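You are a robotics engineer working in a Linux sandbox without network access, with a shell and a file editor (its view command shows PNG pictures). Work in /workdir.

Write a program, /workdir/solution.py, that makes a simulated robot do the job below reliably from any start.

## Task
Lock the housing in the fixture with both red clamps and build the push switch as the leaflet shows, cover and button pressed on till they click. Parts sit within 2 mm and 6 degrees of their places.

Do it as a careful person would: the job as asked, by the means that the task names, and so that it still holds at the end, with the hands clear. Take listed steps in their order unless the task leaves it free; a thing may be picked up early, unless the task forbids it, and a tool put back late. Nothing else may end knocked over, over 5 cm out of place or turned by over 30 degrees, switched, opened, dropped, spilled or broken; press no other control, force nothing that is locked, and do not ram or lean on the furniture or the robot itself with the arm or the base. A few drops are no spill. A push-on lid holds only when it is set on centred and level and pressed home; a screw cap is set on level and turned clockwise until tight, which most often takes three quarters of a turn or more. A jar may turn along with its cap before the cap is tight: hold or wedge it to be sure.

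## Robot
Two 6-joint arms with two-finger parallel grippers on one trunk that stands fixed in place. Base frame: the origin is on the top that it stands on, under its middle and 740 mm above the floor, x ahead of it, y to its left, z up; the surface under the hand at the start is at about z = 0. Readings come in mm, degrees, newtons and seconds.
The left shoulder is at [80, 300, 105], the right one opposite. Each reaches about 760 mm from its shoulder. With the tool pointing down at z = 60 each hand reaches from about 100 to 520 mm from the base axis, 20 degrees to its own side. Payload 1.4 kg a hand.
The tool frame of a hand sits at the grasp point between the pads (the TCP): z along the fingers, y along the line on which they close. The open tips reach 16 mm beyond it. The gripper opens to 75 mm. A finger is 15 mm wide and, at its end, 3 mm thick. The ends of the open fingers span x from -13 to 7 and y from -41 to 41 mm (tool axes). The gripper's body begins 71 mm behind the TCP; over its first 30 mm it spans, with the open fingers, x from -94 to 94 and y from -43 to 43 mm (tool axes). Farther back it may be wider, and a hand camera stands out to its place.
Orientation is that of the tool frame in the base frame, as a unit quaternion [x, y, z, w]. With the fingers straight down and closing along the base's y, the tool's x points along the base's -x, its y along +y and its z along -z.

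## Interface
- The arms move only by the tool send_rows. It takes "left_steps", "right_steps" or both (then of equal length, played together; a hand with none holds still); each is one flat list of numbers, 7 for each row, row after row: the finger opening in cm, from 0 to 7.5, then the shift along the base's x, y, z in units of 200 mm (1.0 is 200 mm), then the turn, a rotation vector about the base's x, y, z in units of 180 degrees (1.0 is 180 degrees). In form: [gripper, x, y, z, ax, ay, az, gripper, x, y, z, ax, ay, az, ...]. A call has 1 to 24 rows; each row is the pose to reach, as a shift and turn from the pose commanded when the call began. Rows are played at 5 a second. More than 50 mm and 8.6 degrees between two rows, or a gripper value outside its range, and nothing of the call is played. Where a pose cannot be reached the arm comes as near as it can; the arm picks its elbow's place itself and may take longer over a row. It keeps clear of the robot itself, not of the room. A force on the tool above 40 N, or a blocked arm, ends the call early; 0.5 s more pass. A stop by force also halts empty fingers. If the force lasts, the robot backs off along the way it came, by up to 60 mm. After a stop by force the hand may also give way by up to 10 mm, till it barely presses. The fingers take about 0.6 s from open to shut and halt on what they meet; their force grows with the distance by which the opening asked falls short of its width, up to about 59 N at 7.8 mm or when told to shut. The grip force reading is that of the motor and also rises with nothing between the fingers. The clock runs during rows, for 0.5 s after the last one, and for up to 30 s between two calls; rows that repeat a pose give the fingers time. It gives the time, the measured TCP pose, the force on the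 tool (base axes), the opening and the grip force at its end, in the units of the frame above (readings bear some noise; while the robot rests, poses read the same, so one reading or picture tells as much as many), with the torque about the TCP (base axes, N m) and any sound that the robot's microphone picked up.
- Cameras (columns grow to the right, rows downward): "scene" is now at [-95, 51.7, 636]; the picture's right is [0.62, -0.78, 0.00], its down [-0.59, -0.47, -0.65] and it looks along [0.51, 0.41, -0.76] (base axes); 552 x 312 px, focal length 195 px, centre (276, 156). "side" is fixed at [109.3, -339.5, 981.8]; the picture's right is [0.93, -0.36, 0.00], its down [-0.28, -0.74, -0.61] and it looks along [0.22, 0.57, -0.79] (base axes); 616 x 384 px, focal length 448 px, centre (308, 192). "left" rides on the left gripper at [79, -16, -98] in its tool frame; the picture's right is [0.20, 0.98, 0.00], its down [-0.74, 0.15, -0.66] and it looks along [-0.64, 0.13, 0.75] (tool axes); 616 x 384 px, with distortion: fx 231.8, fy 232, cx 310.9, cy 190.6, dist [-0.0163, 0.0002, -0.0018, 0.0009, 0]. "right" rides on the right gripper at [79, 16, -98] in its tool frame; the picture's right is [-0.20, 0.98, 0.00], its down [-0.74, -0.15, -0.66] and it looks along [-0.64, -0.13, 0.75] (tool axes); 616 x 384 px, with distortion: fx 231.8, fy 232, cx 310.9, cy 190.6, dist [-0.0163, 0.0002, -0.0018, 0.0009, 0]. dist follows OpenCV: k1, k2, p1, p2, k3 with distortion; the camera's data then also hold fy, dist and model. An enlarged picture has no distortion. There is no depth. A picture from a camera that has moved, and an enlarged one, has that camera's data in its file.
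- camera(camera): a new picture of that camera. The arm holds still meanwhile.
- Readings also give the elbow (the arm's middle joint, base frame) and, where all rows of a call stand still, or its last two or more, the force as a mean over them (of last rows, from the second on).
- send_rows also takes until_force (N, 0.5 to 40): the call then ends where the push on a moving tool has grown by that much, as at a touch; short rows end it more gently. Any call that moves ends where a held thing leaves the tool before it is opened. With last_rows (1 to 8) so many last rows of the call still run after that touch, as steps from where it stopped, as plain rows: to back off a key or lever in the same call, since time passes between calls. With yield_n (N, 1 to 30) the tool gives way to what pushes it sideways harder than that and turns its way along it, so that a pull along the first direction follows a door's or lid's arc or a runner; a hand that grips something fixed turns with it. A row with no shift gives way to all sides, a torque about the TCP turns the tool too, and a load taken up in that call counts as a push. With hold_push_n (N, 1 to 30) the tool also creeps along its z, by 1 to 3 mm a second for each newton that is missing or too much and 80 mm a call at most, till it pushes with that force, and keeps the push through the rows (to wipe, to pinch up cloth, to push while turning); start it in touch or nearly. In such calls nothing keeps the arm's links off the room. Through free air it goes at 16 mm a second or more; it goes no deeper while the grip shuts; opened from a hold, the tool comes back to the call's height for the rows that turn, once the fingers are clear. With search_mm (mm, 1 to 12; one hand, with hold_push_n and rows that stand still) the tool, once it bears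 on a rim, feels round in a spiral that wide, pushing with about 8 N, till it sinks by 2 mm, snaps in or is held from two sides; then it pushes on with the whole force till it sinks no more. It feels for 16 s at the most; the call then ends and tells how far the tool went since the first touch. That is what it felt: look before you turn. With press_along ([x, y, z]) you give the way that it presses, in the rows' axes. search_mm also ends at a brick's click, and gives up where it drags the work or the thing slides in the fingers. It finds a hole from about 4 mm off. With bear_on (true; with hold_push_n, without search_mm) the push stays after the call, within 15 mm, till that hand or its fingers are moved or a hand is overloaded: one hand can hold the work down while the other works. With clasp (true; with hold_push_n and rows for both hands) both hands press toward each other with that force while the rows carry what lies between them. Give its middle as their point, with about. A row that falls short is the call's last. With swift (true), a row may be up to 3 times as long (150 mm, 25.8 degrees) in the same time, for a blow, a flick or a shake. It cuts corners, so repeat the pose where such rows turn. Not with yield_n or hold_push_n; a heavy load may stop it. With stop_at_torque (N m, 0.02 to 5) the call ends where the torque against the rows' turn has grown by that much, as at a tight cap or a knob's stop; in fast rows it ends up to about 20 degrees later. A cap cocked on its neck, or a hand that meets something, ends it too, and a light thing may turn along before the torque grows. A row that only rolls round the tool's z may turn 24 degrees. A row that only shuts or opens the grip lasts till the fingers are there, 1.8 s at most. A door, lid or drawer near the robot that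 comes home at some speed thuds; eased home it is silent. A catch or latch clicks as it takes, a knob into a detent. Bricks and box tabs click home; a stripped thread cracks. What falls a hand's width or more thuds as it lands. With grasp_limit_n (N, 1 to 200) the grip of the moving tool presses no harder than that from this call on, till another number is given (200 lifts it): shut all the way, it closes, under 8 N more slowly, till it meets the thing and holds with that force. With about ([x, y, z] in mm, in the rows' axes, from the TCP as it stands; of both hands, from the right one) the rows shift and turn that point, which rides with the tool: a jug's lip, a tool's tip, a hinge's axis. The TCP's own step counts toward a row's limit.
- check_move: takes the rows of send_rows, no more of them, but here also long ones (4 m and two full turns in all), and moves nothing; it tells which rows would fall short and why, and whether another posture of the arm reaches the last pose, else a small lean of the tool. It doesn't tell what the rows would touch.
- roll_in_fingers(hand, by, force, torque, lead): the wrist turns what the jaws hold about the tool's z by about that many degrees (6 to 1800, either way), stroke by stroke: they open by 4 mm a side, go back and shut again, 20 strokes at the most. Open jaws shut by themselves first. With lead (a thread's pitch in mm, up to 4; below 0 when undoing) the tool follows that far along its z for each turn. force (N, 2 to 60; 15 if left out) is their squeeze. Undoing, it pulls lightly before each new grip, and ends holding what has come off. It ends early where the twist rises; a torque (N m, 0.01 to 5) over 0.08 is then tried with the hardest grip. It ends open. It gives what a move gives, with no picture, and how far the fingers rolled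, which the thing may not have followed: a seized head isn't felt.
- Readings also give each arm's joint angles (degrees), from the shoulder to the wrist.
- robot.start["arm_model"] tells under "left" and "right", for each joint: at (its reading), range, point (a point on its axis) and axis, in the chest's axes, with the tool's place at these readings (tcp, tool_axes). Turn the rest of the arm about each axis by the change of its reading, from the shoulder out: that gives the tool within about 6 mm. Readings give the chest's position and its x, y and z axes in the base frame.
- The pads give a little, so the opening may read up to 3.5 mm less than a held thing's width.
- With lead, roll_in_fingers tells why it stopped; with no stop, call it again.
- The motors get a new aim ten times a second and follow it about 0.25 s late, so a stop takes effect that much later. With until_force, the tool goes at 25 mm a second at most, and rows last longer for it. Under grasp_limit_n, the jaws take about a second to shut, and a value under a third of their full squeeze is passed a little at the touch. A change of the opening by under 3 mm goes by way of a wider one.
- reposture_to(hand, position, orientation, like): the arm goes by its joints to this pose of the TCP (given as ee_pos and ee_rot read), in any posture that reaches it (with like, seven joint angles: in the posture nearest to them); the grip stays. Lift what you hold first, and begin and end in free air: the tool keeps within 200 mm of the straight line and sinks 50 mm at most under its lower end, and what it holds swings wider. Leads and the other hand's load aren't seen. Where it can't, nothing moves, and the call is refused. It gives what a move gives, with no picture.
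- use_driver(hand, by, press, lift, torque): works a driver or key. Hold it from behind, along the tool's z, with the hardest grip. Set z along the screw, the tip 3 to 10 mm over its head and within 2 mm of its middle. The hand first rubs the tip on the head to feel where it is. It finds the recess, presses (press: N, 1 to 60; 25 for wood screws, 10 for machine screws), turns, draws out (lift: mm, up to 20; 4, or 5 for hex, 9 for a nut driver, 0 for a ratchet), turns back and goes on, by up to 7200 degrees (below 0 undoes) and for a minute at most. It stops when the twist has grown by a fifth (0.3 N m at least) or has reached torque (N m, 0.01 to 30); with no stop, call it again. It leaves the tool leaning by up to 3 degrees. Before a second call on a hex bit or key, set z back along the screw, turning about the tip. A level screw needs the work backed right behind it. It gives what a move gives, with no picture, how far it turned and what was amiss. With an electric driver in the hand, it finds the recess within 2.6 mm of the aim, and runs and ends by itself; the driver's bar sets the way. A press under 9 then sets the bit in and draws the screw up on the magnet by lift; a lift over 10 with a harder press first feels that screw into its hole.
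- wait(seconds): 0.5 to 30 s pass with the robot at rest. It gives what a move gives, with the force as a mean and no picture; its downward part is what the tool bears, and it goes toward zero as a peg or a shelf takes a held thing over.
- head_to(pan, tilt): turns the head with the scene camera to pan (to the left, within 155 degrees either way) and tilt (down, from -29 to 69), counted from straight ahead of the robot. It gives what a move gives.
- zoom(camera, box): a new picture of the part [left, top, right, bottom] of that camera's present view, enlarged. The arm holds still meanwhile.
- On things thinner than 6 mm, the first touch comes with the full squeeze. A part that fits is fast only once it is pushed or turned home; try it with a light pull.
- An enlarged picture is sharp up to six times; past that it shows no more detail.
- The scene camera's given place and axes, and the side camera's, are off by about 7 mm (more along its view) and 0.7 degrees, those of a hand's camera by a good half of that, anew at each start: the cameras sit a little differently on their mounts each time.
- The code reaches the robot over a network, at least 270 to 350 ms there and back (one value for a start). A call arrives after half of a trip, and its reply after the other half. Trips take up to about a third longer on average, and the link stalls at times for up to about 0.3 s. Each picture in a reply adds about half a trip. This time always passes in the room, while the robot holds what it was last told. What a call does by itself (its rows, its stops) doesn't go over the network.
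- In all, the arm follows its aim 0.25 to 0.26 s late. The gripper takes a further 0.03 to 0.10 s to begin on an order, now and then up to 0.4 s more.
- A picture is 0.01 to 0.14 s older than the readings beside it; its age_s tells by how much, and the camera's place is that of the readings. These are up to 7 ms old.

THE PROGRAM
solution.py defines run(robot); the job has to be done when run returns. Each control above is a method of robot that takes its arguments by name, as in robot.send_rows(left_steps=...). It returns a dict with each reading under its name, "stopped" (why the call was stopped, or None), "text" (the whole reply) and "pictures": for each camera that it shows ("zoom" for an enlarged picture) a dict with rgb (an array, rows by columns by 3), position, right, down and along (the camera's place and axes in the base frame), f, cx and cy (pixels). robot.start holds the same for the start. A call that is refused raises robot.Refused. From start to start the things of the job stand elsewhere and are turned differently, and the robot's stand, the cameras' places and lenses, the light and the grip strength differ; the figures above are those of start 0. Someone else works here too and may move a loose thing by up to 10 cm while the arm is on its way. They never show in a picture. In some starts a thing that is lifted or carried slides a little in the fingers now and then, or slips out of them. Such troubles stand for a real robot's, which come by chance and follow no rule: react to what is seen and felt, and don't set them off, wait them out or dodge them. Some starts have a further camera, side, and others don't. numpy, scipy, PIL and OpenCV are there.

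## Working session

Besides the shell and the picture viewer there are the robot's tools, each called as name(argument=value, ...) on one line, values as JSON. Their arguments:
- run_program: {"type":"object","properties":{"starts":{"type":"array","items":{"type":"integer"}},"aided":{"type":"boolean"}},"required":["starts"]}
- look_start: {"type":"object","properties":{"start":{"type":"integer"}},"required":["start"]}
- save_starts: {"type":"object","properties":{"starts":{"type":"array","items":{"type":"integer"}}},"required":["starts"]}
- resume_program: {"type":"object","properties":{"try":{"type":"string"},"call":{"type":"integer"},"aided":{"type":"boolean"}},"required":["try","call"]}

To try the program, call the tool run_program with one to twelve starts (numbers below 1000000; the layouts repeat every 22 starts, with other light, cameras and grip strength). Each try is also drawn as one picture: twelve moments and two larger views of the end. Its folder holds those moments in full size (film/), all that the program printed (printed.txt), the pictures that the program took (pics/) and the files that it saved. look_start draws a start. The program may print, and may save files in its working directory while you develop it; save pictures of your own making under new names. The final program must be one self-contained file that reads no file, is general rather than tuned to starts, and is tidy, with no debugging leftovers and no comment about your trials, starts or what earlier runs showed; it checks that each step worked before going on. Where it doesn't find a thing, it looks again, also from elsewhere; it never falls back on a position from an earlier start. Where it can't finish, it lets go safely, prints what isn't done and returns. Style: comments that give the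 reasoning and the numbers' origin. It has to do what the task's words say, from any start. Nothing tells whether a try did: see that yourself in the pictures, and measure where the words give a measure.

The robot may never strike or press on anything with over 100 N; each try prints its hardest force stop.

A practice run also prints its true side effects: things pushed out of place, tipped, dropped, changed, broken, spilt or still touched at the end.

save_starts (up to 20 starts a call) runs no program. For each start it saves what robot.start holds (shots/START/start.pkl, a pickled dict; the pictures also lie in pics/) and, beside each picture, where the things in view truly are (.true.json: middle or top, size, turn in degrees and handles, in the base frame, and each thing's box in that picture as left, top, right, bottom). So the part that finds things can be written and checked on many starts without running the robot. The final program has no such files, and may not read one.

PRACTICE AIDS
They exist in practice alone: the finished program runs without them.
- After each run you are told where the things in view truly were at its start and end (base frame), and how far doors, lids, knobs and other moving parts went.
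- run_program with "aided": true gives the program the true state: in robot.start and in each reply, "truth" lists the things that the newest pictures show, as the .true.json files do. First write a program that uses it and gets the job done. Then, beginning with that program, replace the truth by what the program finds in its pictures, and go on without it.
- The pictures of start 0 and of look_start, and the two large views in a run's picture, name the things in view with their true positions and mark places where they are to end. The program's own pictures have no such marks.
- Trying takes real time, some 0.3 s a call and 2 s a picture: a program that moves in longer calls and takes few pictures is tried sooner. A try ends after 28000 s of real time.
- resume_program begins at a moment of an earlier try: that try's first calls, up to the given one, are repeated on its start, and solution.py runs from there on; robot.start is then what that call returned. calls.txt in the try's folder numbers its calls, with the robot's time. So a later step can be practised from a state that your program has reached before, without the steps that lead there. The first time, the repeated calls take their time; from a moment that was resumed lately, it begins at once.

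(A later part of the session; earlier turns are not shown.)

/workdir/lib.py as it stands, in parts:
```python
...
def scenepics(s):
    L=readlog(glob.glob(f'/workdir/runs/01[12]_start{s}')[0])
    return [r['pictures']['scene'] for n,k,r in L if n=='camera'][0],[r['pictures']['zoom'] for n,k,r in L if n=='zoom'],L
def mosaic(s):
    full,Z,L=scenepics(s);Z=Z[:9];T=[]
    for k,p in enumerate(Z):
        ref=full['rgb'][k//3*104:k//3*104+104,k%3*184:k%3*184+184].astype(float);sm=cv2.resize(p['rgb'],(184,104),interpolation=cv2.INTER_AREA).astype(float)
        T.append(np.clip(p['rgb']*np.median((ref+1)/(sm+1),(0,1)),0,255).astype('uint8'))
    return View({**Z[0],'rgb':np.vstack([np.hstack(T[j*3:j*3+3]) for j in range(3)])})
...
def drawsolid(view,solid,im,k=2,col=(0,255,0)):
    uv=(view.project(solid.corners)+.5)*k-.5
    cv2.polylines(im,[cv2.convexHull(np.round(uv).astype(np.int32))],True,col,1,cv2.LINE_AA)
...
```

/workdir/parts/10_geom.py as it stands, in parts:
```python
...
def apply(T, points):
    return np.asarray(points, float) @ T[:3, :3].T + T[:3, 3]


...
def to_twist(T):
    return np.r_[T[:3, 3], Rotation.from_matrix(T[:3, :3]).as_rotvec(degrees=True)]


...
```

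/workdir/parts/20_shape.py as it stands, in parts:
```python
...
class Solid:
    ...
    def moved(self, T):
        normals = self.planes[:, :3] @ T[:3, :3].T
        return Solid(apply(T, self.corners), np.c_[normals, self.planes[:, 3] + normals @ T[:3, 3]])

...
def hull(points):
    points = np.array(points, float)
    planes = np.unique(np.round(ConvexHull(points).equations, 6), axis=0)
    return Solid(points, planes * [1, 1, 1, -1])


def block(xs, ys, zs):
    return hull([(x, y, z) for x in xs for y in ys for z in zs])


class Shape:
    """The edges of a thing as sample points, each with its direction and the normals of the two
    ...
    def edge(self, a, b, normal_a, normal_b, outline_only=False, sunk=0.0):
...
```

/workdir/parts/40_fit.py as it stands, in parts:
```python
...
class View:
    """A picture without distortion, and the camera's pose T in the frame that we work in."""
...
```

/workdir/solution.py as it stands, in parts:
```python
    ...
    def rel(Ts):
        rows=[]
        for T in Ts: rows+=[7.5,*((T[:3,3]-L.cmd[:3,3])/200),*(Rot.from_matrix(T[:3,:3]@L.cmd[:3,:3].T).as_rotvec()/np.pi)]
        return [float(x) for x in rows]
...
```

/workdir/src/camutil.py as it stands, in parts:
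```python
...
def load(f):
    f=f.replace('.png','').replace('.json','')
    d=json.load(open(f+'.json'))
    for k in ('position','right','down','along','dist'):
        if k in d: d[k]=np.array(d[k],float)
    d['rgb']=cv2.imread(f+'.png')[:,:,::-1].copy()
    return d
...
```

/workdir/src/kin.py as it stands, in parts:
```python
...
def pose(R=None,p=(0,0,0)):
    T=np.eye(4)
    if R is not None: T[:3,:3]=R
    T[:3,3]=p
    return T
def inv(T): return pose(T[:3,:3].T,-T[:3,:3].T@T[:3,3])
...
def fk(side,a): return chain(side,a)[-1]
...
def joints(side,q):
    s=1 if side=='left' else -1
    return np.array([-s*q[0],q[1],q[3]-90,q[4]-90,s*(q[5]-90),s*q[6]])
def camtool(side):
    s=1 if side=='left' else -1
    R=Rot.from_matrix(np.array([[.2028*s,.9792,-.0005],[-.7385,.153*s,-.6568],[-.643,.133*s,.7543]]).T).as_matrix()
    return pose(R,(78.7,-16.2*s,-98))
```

View /workdir/v/a.png

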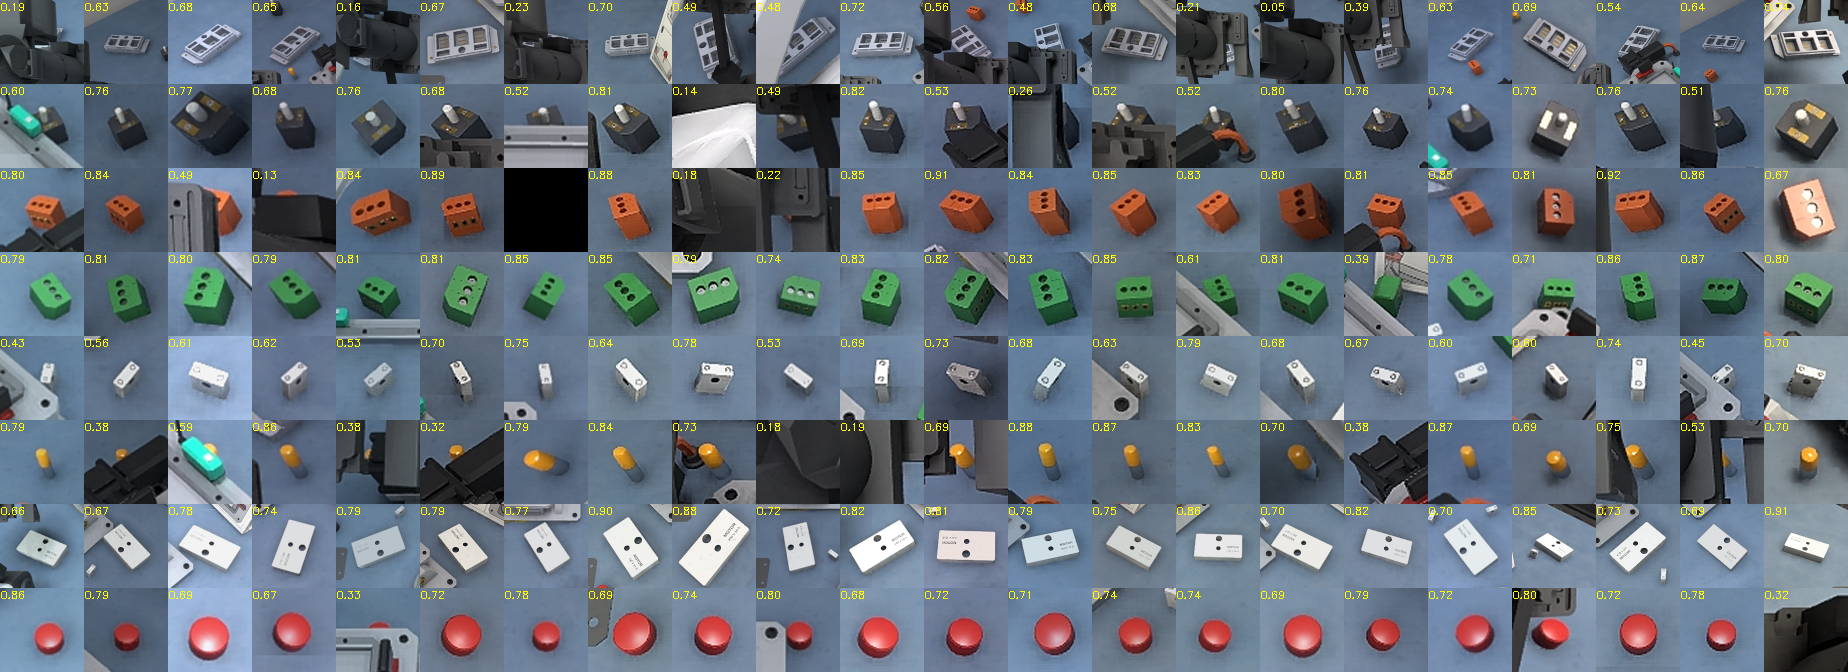

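```bash
cd /workdir
cat > parts/25_body.py <<'E'
# ======================================================================================
# The robot's build.  Lengths are those of robot.start["arm_model"]; joints count from the upright
# upper arm, the level forearm and the hand that points straight down.
# ======================================================================================

SIDES = {"left": 1, "right": -1}
UPPER_ARM, FOREARM, WRIST = 264.0, (245.0, 60.0), 74.0
TOOL_OFFSET = np.array([44.0, 0.0, 166.3])          # from the wrist to the TCP, in tool axes
DOWN = np.diag([-1.0, 1.0, -1.0])
JOINT_AXES = (2, 1, 1, 1, 0, 2)
JOINT_LOW = np.array([-148, -88, -67, -178, -88, -118.0])    # at -76 the elbow would be straight
JOINT_HIGH = np.array([148, 118, 85, -2, 88, 118.0])
PARKED = np.array([0, -44, 37, -30, 0, 0.0])        # folded as far as the hand camera allows
TIP = 15.4                                          # the fingertips lie this far beyond the TCP
FULL_OPENING = 75.0


def shoulder(side):
    return np.array([60.0, 300.0 * SIDES[side], 105.0])


def link_frames(side, joints):
    """Frames of the six links and of the tool, for one set of joint angles or an array of them."""
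    angles = np.radians(np.asarray(joints, float))
    origins = (shoulder(side), (20, 0, 0), (0, 0, UPPER_ARM), (FOREARM[0], 0, FOREARM[1]), (0, 0, -WRIST), (0, 0, 0))
    frames, T = [], np.eye(4)
    for j, (axis, origin) in enumerate(zip(JOINT_AXES, origins)):
        a, b = (axis + 1) % 3, (axis + 2) % 3
        step = np.tile(pose(None, origin), angles.shape[:-1] + (1, 1))
        step[..., a, a] = step[..., b, b] = np.cos(angles[..., j])
        step[..., b, a] = np.sin(angles[..., j])
        step[..., a, b] = -step[..., b, a]
        T = T @ step
        frames.append(T)
    return frames + [T @ pose(DOWN, DOWN @ TOOL_OFFSET)]


def tool_frame(side, joints):
    return link_frames(side, joints)[-1]


def joints_at(side, T):
    """Joint angles (elbow up) for one tool pose or an array of them; NaN where it is too far."""
    R = T[..., :3, :3]
    w = T[..., :3, 3] - R @ TOOL_OFFSET - shoulder(side)
    heading = np.arctan2(w[..., 1], w[..., 0])
    c, s = np.cos(heading)[..., None], np.sin(heading)[..., None]
    M = R @ DOWN
    ahead, aside = c * M[..., 0, :] + s * M[..., 1, :], c * M[..., 1, :] - s * M[..., 0, :]
    pitch = np.arctan2(ahead[..., 2], M[..., 2, 2])
    r = np.hypot(w[..., 0], w[..., 1]) + WRIST * np.sin(pitch) - 20
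    z = w[..., 2] + WRIST * np.cos(pitch)
    span, fore = np.hypot(r, z), np.hypot(*FOREARM)
    with np.errstate(invalid="ignore"):
        lean = np.pi / 2 - np.arctan2(z, r) - np.arccos((span ** 2 + UPPER_ARM ** 2 - fore ** 2) / (2 * span * UPPER_ARM))
        elbow = (np.pi / 2 + np.arctan2(FOREARM[1], FOREARM[0])
                 - np.arccos((UPPER_ARM ** 2 + fore ** 2 - span ** 2) / (2 * UPPER_ARM * fore)))
    return np.degrees(np.stack([heading, lean, elbow, pitch - lean - elbow, np.arcsin(np.clip(-aside[..., 2], -1, 1)),
                                np.arctan2(aside[..., 0], aside[..., 1])], -1))


def joint_room(joints):
    """Degrees left to the nearest end of a joint."""
    return np.nan_to_num(np.minimum(joints - JOINT_LOW, JOINT_HIGH - joints).min(-1), nan=-99)


# Cross-sections of a finger as (z, x of its back edge, thickness); its straight edge lies at x = 6.
FINGER = ((TIP, -6, 2.8), (-10, -26, 7.3), (-22, -42, 12.5), (-52, -95, 27))


def finger_section(section, opening, finger):
    z, back, thickness = section
    return [(x, finger * (opening / 2 + t), z) for x in (6, back) for t in (0, thickness)]


def finger_solids(opening):
    return [hull(finger_section(a, opening, finger) + finger_section(b, opening, finger))
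            for finger in (-1, 1) for a, b in zip(FINGER, FINGER[1:])]


def finger_shape(opening):
    """The edges near the fingertips that a hand camera sees as an outline."""
    shape = Shape(1.0)
    for finger in (-1, 1):
        cap, tip, kink, front, heel, back = (np.array([x, finger * (opening / 2 + t), z]) for x, t, z in (
            (6.45, 0.94, 14.43), (5.87, 2.82, 15.06), (5.96, 7.14, -9.24), (6, 0, 15.35), (-5.9, 0, 15.2), (-26, 0, -10.46)))
        for a, b, normal in ((cap, tip, (1, 0, 0)), (tip, kink, (1, 0, 0)),
                             (front, heel, (0, -finger, 0)), (heel, back, (0, -finger, 0))):
            shape.edge(a, b, normal, normal)
    return shape


def camera_corners(camera):
    """The hand camera is a 28 mm cube behind its lens."""
    return apply(camera, [(x, y, z) for x in (-14, 14) for y in (-14, 14) for z in (-28, 0)])


def hand_balls(opening, camera):
    """The hand as balls (x, y, z, radius) in the tool frame; they lie closest at the fingertips."""
    zs, backs, thicknesses = np.array(FINGER)[::-1].T
    points = []
    for z in (TIP, 12, 8, 3, -3, -10, -20, -31, -42, -52):
        back, thickness = np.interp(z, zs, backs), np.interp(z, zs, thicknesses)
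        for x in np.linspace(back, 6, 3 if z > -15 else 5):
            points += [(x, finger * (opening / 2 + t), z) for finger in (-1, 1) for t in (0, thickness)]
    rail = max(50, opening / 2 + 33)
    points += [(x, y, z) for x in (-98, -46, 6) for y in (-rail, 0, rail) for z in (-55, -85)]
    points += list(camera_corners(camera))
    balls = [(*p, 0) for p in points] + [(x, camera[1, 3] * (x + 44) / 123, -115, 9) for x in (0, 25, 50)]
    return np.array(balls + [(-44, 0, z, 34) for z in (-110, -140, -166, -200, -240)])


# Balls round the forearm, in its own frame.
FOREARM_BALLS = np.array([(0, 0, 0, 48)] + [(x, 0, 60, 42) for x in (45, 95, 145, 195, 245)], float)


def arm_solids(side, joints, opening, camera):
    """One arm as convex bodies, as it hides things and stands in the other arm's way."""
    _, upper, fore, wrist, _, _, tool = link_frames(side, joints)
    rail = max(50, opening / 2 + 33)
    hand = finger_solids(opening) + [block((-98, 8), (-rail, rail), (-90, -52)), block((-78, -10), (-34, 34), (-200, -85)),
                                     block((-20, 85), sorted((0, 1.4 * camera[1, 3])), (-124, -106)), hull(camera_corners(camera))]
    return [solid.moved(tool) for solid in hand] + [
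        block((-36, 36), (-38, 38), (-30, UPPER_ARM + 36)).moved(upper),
        block((-36, 275), (-38, 38), (15, 98)).moved(fore), block((-42, 62), (-42, 42), (-108, 30)).moved(wrist)]


def column(x, y, radius, bottom, top):
    turns = np.radians(np.arange(0, 360, 30))
    return hull([(x + radius * np.cos(a), y + radius * np.sin(a), z) for a in turns for z in (bottom, top)])


def fixed_solids(head):
    """The arms' bases with their plates, and the pole that leans from the origin up to the head."""
    solids = [column(0, 0, 52, 0, 14), column(0, 0, 44, 0, 60),
              hull(np.r_[column(0, 0, 24, 0, 1).corners, column(head[0] * 0.6, 0, 24, 430, 431).corners])]
    for side in SIDES:
        x, y, _ = shoulder(side)
        solids += [column(x + 5, y, 50, 0, 142), block((x - 37, x + 37), (y - 101, y + 101), (0, 4))]
    return solids
E
cat > t1.py <<'E'
from lib import *
from kin import camtool,fk,ik
a=np.array([10,20,-30,-40,15,70.]);print(np.abs(tool_frame('right',a)-fk('right',a)).max(),joints_at('right',tool_frame('right',np.array([a,a+3]))))
C=[]
for st in range(26):
    d=pickle.load(open(f'shots/{st}/start.pkl','rb'))
    for side in SIDES:
        T=pose(Rotation.from_quat(d[side+'_ee_rot']).as_matrix(),d[side+'_ee_pos']);C.append(to_twist(inv(camtool(side))@inv(T)@View(d['pictures'][side]).given))
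print('cam nominal',np.mean(C,0),np.std(C,0))
rng=np.random.default_rng(0);cam=camtool('left')
N=400000;A=np.c_[np.zeros(N),rng.uniform(60,95,N),np.full(N,-65),rng.uniform(-110,-40,N),rng.uniform(-25,25,N),rng.uniform(-118,118,N)]
T=tool_frame('left',A);tip=T[:,:3,3]+T[:,:3,2]*TIP;ok=(tip[:,2]<30)&(tip[:,2]>8);T=T[ok];A=A[ok];tip=tip[ok];r=np.hypot(tip[:,0]-60,tip[:,1]-300)
for op in (45,0):
  B=hand_balls(op,cam);z=(T[:,2,:3]@B[:,:3].T+T[:,2,3:]-B[:,3]).min(1);roll=np.degrees(np.abs(np.arcsin(T[:,2,1])))
  for h in (14,20,28):
    for R in ((3,10,20,30) if op else (90,)):
        g=np.flatnonzero((z>4)&(roll<R)&(tip[:,2]<h));i=g[r[g].argmax()];print(op,h,R,round(r[i]),A[i],'pitch',round(np.degrees(np.arccos(-T[i,2,2]))))
CT=pickle.load(open('v/scenecams.pkl','rb'));v=mosaic(18);v.T=CT[18];im=np.ascontiguousarray(v.rgb[:,:,::-1]);L=scenepics(18)[2];r=[r for n,k,r in L if n=='head_to'][0]
from kin import joints
for side in SIDES:
    for so in arm_solids(side,joints(side,r[side+'_joint angles']),75,camtool(side)): drawsolid(v,so,im,1)
for so in fixed_solids(v.eye): drawsolid(v,so,im,1,(0,255,255))
print(v.eye);cv2.imwrite('v/a.png',im)
E
rm v/a.png; python3 t1.py
```

```text
0.0 [[ 10.  20. -30. -40.  15.  70.]
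 [ 13.  23. -27. -37.  18.  73.]]
cam nominal [ 0.03 -0.02  0.11  0.01 -0.01 -0.  ] [0.43 0.73 0.45 0.05 0.06 0.05]
45 14 3 696 [  0.    73.09 -65.   -59.41   1.33  -1.49] pitch 51
45 14 10 696 [  0.    73.09 -65.   -59.41   1.33  -1.49] pitch 51
45 14 20 696 [  0.    73.09 -65.   -59.41   1.33  -1.49] pitch 51
45 14 30 696 [  0.    73.09 -65.   -59.41   1.33  -1.49] pitch 51
45 20 3 700 [  0.    72.79 -65.   -60.41  -1.9   -2.37] pitch 53
45 20 10 700 [  0.    73.3  -65.   -60.93   6.06  -5.5 ] pitch 53
45 20 20 712 [  0.    74.06 -65.   -64.41  -1.02  18.17] pitch 55
45 20 30 716 [  0.    74.66 -65.   -64.4   20.5   42.01] pitch 57
45 28 3 709 [  0.    73.37 -65.   -63.8   -3.34   0.6 ] pitch 55
45 28 10 714 [  0.    73.52 -65.   -65.01  11.01  16.43] pitch 57
45 28 20 721 [  0.    74.36 -65.   -67.94  -4.37  15.59] pitch 59
45 28 30 735 [  0.    76.44 -65.   -73.82  -6.66  28.21] pitch 63
0 14 90 756 [  0.    80.05 -65.   -73.28  -9.39 -95.49] pitch 59
0 20 90 767 [  0.    81.2  -65.   -79.41 -13.55 -92.38] pitch 64
0 28 90 776 [  0.    82.49 -65.   -85.88  11.52  90.17] pitch 69
[-84.8    2.03 615.26]
```

View /workdir/v/a.png

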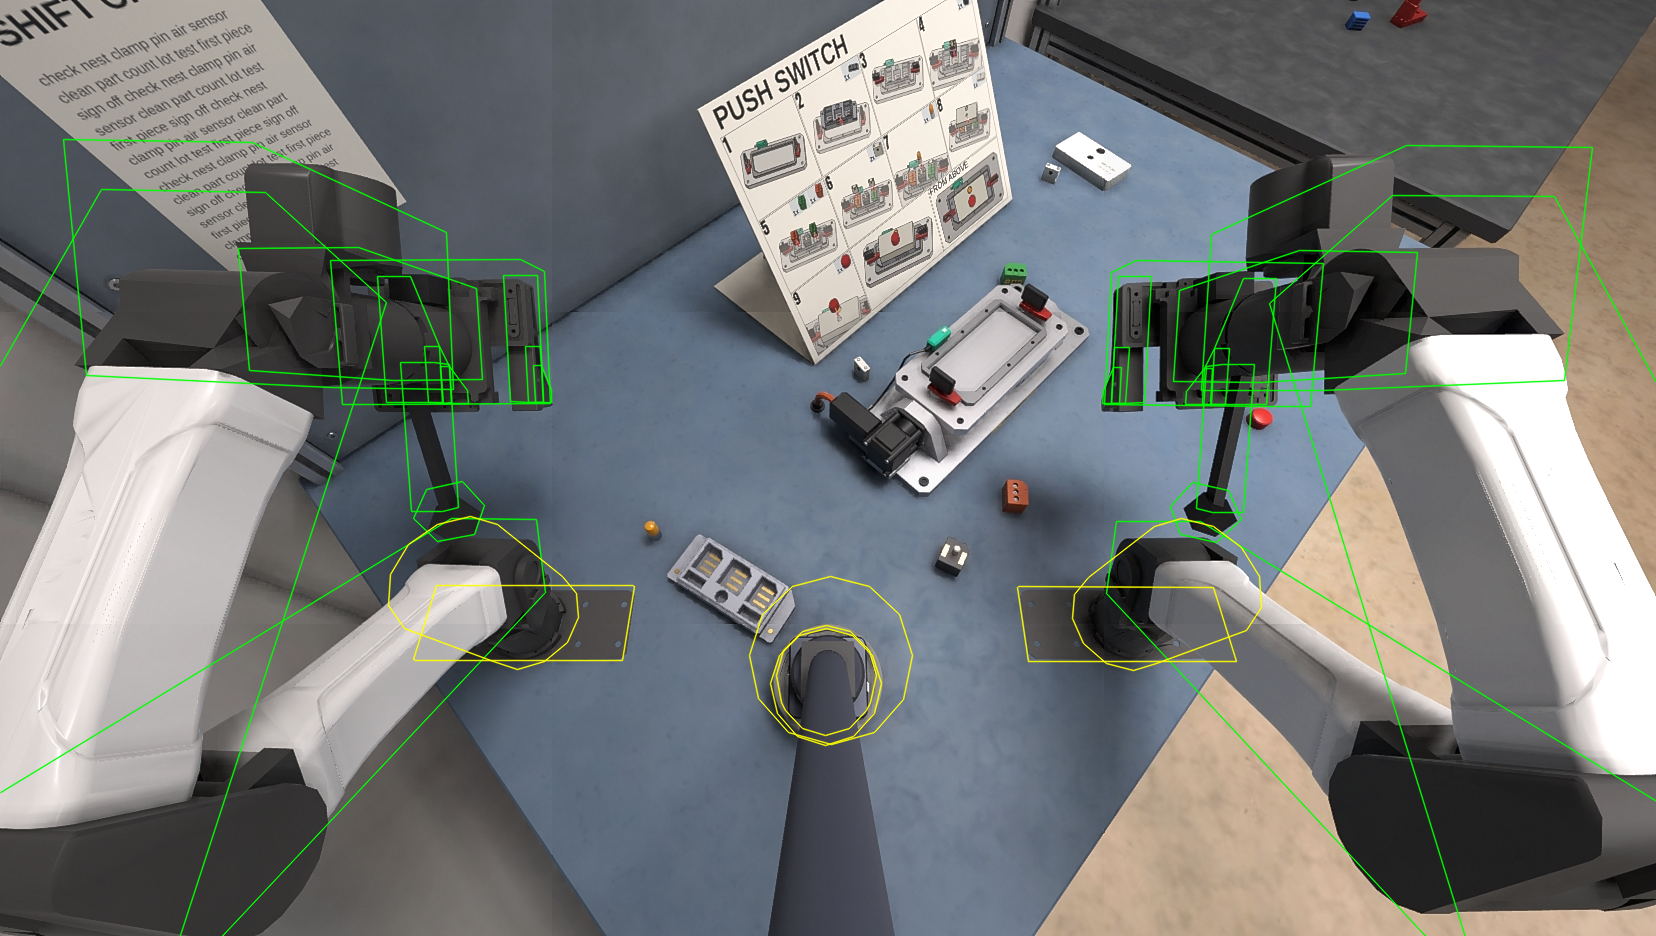

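```bash
cd /workdir; wc -l parts/*.py lib.py src/*.py
```

```text
   91 parts/10_geom.py
  135 parts/20_shape.py
  140 parts/25_body.py
  113 parts/30_models.py
  123 parts/40_fit.py
   31 lib.py
   12 src/camutil.py
   49 src/dev.py
   39 src/explore_base.py
   41 src/kin.py
   31 src/vis.py
  805 total
```

```bash
cd /workdir; cat parts/10_geom.py parts/20_shape.py parts/25_body.py
```

```text
import cv2
import numpy as np
from scipy import ndimage
from scipy.spatial import ConvexHull
from scipy.spatial.transform import Rotation


# ======================================================================================
# Rigid transforms.  Millimetres and degrees throughout; a twist is [shift, rotation vector].
# ======================================================================================

def rot_x(degrees):
    c, s = np.cos(np.radians(degrees)), np.sin(np.radians(degrees))
    return np.array([[1, 0, 0], [0, c, -s], [0, s, c]])


def rot_y(degrees):
    c, s = np.cos(np.radians(degrees)), np.sin(np.radians(degrees))
    return np.array([[c, 0, s], [0, 1, 0], [-s, 0, c]])


def rot_z(degrees):
    c, s = np.cos(np.radians(degrees)), np.sin(np.radians(degrees))
    return np.array([[c, -s, 0], [s, c, 0], [0, 0, 1]])


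def pose(R=None, p=(0, 0, 0)):
    T = np.eye(4)
    if R is not None:
        T[:3, :3] = R
    T[:3, 3] = p
    return T


def shift(x=0.0, y=0.0, z=0.0):
    return pose(None, (x, y, z))


def upright(x, y, yaw, z=0.0):
    return pose(rot_z(yaw), (x, y, z))


def inv(T):
    return pose(T[:3, :3].T, -T[:3, :3].T @ T[:3, 3])


def apply(T, points):
    return np.asarray(points, float) @ T[:3, :3].T + T[:3, 3]


def from_twist(x):
    return pose(cv2.Rodrigues(np.radians(np.asarray(x[3:], float)))[0], x[:3])


def to_twist(T):
    return np.r_[T[:3, 3], Rotation.from_matrix(T[:3, :3]).as_rotvec(degrees=True)]


def adjoint(T):
    """Matrix that carries a small twist from the frame T into T's parent frame."""
    R, (x, y, z) = T[:3, :3], T[:3, 3]
    A = np.zeros((6, 6))
    A[:3, :3] = A[3:, 3:] = R
    A[:3, 3:] = np.radians(np.array([[0, -z, y], [z, 0, -x], [-y, x, 0]]) @ R)
    return A


def spread(*sigmas):
    """Covariance of independent errors."""
    return np.diag(np.square(np.array(sigmas, float)))


def yaw_of(T):
    return np.degrees(np.arctan2(T[1, 0], T[0, 0]))


def tilt_of(T):
    return np.degrees(np.arccos(np.clip(T[2, 2], -1, 1)))


def wrap(degrees, period=360):
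    return (degrees + period / 2) % period - period / 2


def unit(v):
    return v / (np.linalg.norm(v, axis=-1, keepdims=True) + 1e-12)


def norm(v):
    return float(np.linalg.norm(v))


# ======================================================================================
# Wire-frame shapes
# ======================================================================================

def box(width, depth, corner=0.01, key=None):
    """Outline of a box with cut corners, as its distance from the middle every 45 degrees.
    The larger key cut lies at the corner (-x, -y)."""
    a, b = width / 2, depth / 2
    slant = (a + b - corner) / np.sqrt(2)
    keyed = slant if key is None else (a + b - key) / np.sqrt(2)
    return np.array([a, slant, b, slant, a, keyed, b, slant])


def disc(radius, sides=24):
    return np.full(sides, float(radius))


class Solid:
    """A convex body, given by its corners and its bounding planes."""

    def __init__(self, corners, planes):
        self.corners, self.planes = corners, planes

    def moved(self, T):
        normals = self.planes[:, :3] @ T[:3, :3].T
        return Solid(apply(T, self.corners), np.c_[normals, self.planes[:, 3] + normals @ T[:3, 3]])

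    def distance(self, points):
        """Never more than the true distance, so it errs on the safe side."""
        return (points @ self.planes[:, :3].T - self.planes[:, 3]).max(-1)

    def hides(self, points, eye):
        """Which of the points lie behind or inside the body, seen from the eye."""
        start = points @ self.planes[:, :3].T - self.planes[:, 3]
        rate = (self.planes[:, :3] @ eye - self.planes[:, 3]) - start
        t = -start / np.where(np.abs(rate) < 1e-9, 1e-9, rate)
        enter = np.where(rate < 0, t, 0).max(1)
        leave = np.where(rate >= 0, t, 1).min(1)
        return np.maximum(enter, 0) < np.minimum(leave, 1)


def hull(points):
    points = np.array(points, float)
    planes = np.unique(np.round(ConvexHull(points).equations, 6), axis=0)
    return Solid(points, planes * [1, 1, 1, -1])


def block(xs, ys, zs):
    return hull([(x, y, z) for x in xs for y in ys for z in zs])


class Shape:
    """The edges of a thing as sample points, each with its direction and the normals of the two
    faces that meet there, plus the convex bodies that can hide them."""

    def __init__(self, step):
        self.step = step
        self.samples = np.zeros((0, 15))
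        self.solids = []

    def edge(self, a, b, normal_a, normal_b, outline_only=False, sunk=0.0):
        length = norm(b - a)
        if length < 0.15:
            return
        n = int(np.ceil(length / self.step))
        t = (np.arange(n)[:, None] + 0.5) / n
        rest = np.array([*(b - a) / length, *normal_a, *normal_b, outline_only, sunk, length / n])
        self.samples = np.vstack([self.samples, np.hstack([a + t * (b - a), np.tile(rest, (n, 1))])])

    def sweep(self, outline, profile, at, sunk=0.0):
        """Sweep a profile of (height, inset) points round an outline.  The profile runs so that
        the material lies to its inner side: up an outer wall, inward over a top, down a pocket."""
        angles = np.radians(360 * np.arange(len(outline)) / len(outline))
        out = np.c_[np.cos(angles), np.sin(angles), 0 * angles]
        side = np.c_[-np.sin(angles), np.cos(angles), 0 * angles]
        rings = []
        for z, inset in profile:
            d = outline - inset
            along = (np.roll(d, -1) - d * np.cos(angles[1])) / np.sin(angles[1])
            rings.append(apply(at, out * d[:, None] + side * along[:, None] + [0, 0, z]))
        normals = [unit(out * (z1 - z0) + [0, 0, i1 - i0]) @ at[:3, :3].T
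                   for (z0, i0), (z1, i1) in zip(profile, profile[1:])]
        for j in range(1, len(profile) - 1):
            # A bevel is lit much like the top beside it, so their common edge shows only as an outline.
            slopes = sorted(n[0] @ at[:3, 2] for n in normals[j - 1:j + 1])
            faint = 0.5 < slopes[0] < 0.9
            for k in range(len(outline)):
                a, b = rings[j][k - 1], rings[j][k]
                if (b - a) @ at[:3, :3] @ side[k] > 0:
                    self.edge(a, b, normals[j - 1][k], normals[j][k], faint, sunk)
                if profile[j + 1][0] - profile[j][0] > 3:
                    self.edge(b, rings[j + 1][k], normals[j][k], normals[j][(k + 1) % len(outline)],
                              outline_only=len(outline) > 8)
        return rings

    def body(self, outline, bottom, top, bevel=0.0, foot=0.0, at=np.eye(4)):
        """An upright prism; bevel and foot are the 45 degree cuts round its top and bottom."""
        profile = [(bottom, foot + 1), (bottom, foot)] + [(bottom + foot, 0)] * bool(foot)
        profile += [(top - bevel, 0)] * bool(bevel) + [(top, bevel), (top, bevel + 1)]
        self.solids.append(hull(np.concatenate(self.sweep(outline, profile, at)[1:-1])))

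    def mark(self, outline, at):
        """An outline on a flat face: a screw, an inlay or the rim of a hole."""
        self.sweep(outline, [(0, -1), (0, 0), (0, 1)], at)

    def pocket(self, outline, lead_in, at):
        """The rim of a pocket with a 45 degree lead-in."""
        self.sweep(outline, [(0, -lead_in - 1), (0, -lead_in), (-lead_in, 0), (-lead_in - 1, 0)], at, sunk=4.0)

    def slab(self, corners, thickness):
        """A flat convex piece, given by the corners of its face, anticlockwise as seen from outside."""
        corners = np.array(corners, float)
        normal = unit(np.cross(corners[1] - corners[0], corners[2] - corners[1]))
        for a, b in zip(corners, np.roll(corners, -1, 0)):
            side = unit(np.cross(b - a, normal))
            self.edge(a, b, side, normal)
            self.edge(a - thickness * normal, b - thickness * normal, side, -normal, outline_only=True)
        self.solids.append(hull(np.r_[corners, corners - thickness * normal]))

    def visible(self, eye, others=()):
        """Mask of the samples seen from the eye; the other bodies are given in this shape's frame."""
        s = self.samples
        ray = unit(eye - s[:, :3])
        facing_a, facing_b = (ray * s[:, 6:9]).sum(1), (ray * s[:, 9:12]).sum(1)
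        seen = np.where(s[:, 12] > 0, facing_a * facing_b < 0, np.maximum(facing_a, facing_b) > 0.03)
        for solid in list(self.solids) + list(others):
            index = np.flatnonzero(seen)
            seen[index] = ~solid.hides(s[index, :3] + ray[index] * (0.6 + s[index, 13:14]), eye)
        return seen

    @property
    def corners(self):
        return np.concatenate([solid.corners for solid in self.solids])

# ======================================================================================
# The robot's build.  Lengths are those of robot.start["arm_model"]; joints count from the upright
# upper arm, the level forearm and the hand that points straight down.
# ======================================================================================

SIDES = {"left": 1, "right": -1}
UPPER_ARM, FOREARM, WRIST = 264.0, (245.0, 60.0), 74.0
TOOL_OFFSET = np.array([44.0, 0.0, 166.3])          # from the wrist to the TCP, in tool axes
DOWN = np.diag([-1.0, 1.0, -1.0])
JOINT_AXES = (2, 1, 1, 1, 0, 2)
JOINT_LOW = np.array([-148, -88, -67, -178, -88, -118.0])    # at -76 the elbow would be straight
JOINT_HIGH = np.array([148, 118, 85, -2, 88, 118.0])
PARKED = np.array([0, -44, 37, -30, 0, 0.0])        # folded as far as the hand camera allows
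TIP = 15.4                                          # the fingertips lie this far beyond the TCP
FULL_OPENING = 75.0


def shoulder(side):
    return np.array([60.0, 300.0 * SIDES[side], 105.0])


def link_frames(side, joints):
    """Frames of the six links and of the tool, for one set of joint angles or an array of them."""
    angles = np.radians(np.asarray(joints, float))
    origins = (shoulder(side), (20, 0, 0), (0, 0, UPPER_ARM), (FOREARM[0], 0, FOREARM[1]), (0, 0, -WRIST), (0, 0, 0))
    frames, T = [], np.eye(4)
    for j, (axis, origin) in enumerate(zip(JOINT_AXES, origins)):
        a, b = (axis + 1) % 3, (axis + 2) % 3
        step = np.tile(pose(None, origin), angles.shape[:-1] + (1, 1))
        step[..., a, a] = step[..., b, b] = np.cos(angles[..., j])
        step[..., b, a] = np.sin(angles[..., j])
        step[..., a, b] = -step[..., b, a]
        T = T @ step
        frames.append(T)
    return frames + [T @ pose(DOWN, DOWN @ TOOL_OFFSET)]


def tool_frame(side, joints):
    return link_frames(side, joints)[-1]


def joints_at(side, T):
    """Joint angles (elbow up) for one tool pose or an array of them; NaN where it is too far."""
    R = T[..., :3, :3]
    w = T[..., :3, 3] - R @ TOOL_OFFSET - shoulder(side)
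    heading = np.arctan2(w[..., 1], w[..., 0])
    c, s = np.cos(heading)[..., None], np.sin(heading)[..., None]
    M = R @ DOWN
    ahead, aside = c * M[..., 0, :] + s * M[..., 1, :], c * M[..., 1, :] - s * M[..., 0, :]
    pitch = np.arctan2(ahead[..., 2], M[..., 2, 2])
    r = np.hypot(w[..., 0], w[..., 1]) + WRIST * np.sin(pitch) - 20
    z = w[..., 2] + WRIST * np.cos(pitch)
    span, fore = np.hypot(r, z), np.hypot(*FOREARM)
    with np.errstate(invalid="ignore"):
        lean = np.pi / 2 - np.arctan2(z, r) - np.arccos((span ** 2 + UPPER_ARM ** 2 - fore ** 2) / (2 * span * UPPER_ARM))
        elbow = (np.pi / 2 + np.arctan2(FOREARM[1], FOREARM[0])
                 - np.arccos((UPPER_ARM ** 2 + fore ** 2 - span ** 2) / (2 * UPPER_ARM * fore)))
    return np.degrees(np.stack([heading, lean, elbow, pitch - lean - elbow, np.arcsin(np.clip(-aside[..., 2], -1, 1)),
                                np.arctan2(aside[..., 0], aside[..., 1])], -1))


def joint_room(joints):
    """Degrees left to the nearest end of a joint."""
    return np.nan_to_num(np.minimum(joints - JOINT_LOW, JOINT_HIGH - joints).min(-1), nan=-99)


# Cross-sections of a finger as (z, x of its back edge, thickness); its straight edge lies at x = 6.
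FINGER = ((TIP, -6, 2.8), (-10, -26, 7.3), (-22, -42, 12.5), (-52, -95, 27))


def finger_section(section, opening, finger):
    z, back, thickness = section
    return [(x, finger * (opening / 2 + t), z) for x in (6, back) for t in (0, thickness)]


def finger_solids(opening):
    return [hull(finger_section(a, opening, finger) + finger_section(b, opening, finger))
            for finger in (-1, 1) for a, b in zip(FINGER, FINGER[1:])]


def finger_shape(opening):
    """The edges near the fingertips that a hand camera sees as an outline."""
    shape = Shape(1.0)
    for finger in (-1, 1):
        cap, tip, kink, front, heel, back = (np.array([x, finger * (opening / 2 + t), z]) for x, t, z in (
            (6.45, 0.94, 14.43), (5.87, 2.82, 15.06), (5.96, 7.14, -9.24), (6, 0, 15.35), (-5.9, 0, 15.2), (-26, 0, -10.46)))
        for a, b, normal in ((cap, tip, (1, 0, 0)), (tip, kink, (1, 0, 0)),
                             (front, heel, (0, -finger, 0)), (heel, back, (0, -finger, 0))):
            shape.edge(a, b, normal, normal)
    return shape


def camera_corners(camera):
    """The hand camera is a 28 mm cube behind its lens."""
    return apply(camera, [(x, y, z) for x in (-14, 14) for y in (-14, 14) for z in (-28, 0)])


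def hand_balls(opening, camera):
    """The hand as balls (x, y, z, radius) in the tool frame; they lie closest at the fingertips."""
    zs, backs, thicknesses = np.array(FINGER)[::-1].T
    points = []
    for z in (TIP, 12, 8, 3, -3, -10, -20, -31, -42, -52):
        back, thickness = np.interp(z, zs, backs), np.interp(z, zs, thicknesses)
        for x in np.linspace(back, 6, 3 if z > -15 else 5):
            points += [(x, finger * (opening / 2 + t), z) for finger in (-1, 1) for t in (0, thickness)]
    rail = max(50, opening / 2 + 33)
    points += [(x, y, z) for x in (-98, -46, 6) for y in (-rail, 0, rail) for z in (-55, -85)]
    points += list(camera_corners(camera))
    balls = [(*p, 0) for p in points] + [(x, camera[1, 3] * (x + 44) / 123, -115, 9) for x in (0, 25, 50)]
    return np.array(balls + [(-44, 0, z, 34) for z in (-110, -140, -166, -200, -240)])


# Balls round the forearm, in its own frame.
FOREARM_BALLS = np.array([(0, 0, 0, 48)] + [(x, 0, 60, 42) for x in (45, 95, 145, 195, 245)], float)


def arm_solids(side, joints, opening, camera):
    """One arm as convex bodies, as it hides things and stands in the other arm's way."""
    _, upper, fore, wrist, _, _, tool = link_frames(side, joints)
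    rail = max(50, opening / 2 + 33)
    hand = finger_solids(opening) + [block((-98, 8), (-rail, rail), (-90, -52)), block((-78, -10), (-34, 34), (-200, -85)),
                                     block((-20, 85), sorted((0, 1.4 * camera[1, 3])), (-124, -106)), hull(camera_corners(camera))]
    return [solid.moved(tool) for solid in hand] + [
        block((-36, 36), (-38, 38), (-30, UPPER_ARM + 36)).moved(upper),
        block((-36, 275), (-38, 38), (15, 98)).moved(fore), block((-42, 62), (-42, 42), (-108, 30)).moved(wrist)]


def column(x, y, radius, bottom, top):
    turns = np.radians(np.arange(0, 360, 30))
    return hull([(x + radius * np.cos(a), y + radius * np.sin(a), z) for a in turns for z in (bottom, top)])


def fixed_solids(head):
    """The arms' bases with their plates, and the pole that leans from the origin up to the head."""
    solids = [column(0, 0, 52, 0, 14), column(0, 0, 44, 0, 60),
              hull(np.r_[column(0, 0, 24, 0, 1).corners, column(head[0] * 0.6, 0, 24, 430, 431).corners])]
    for side in SIDES:
        x, y, _ = shoulder(side)
        solids += [column(x + 5, y, 50, 0, 142), block((x - 37, x + 37), (y - 101, y + 101), (0, 4))]
    return solids
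```

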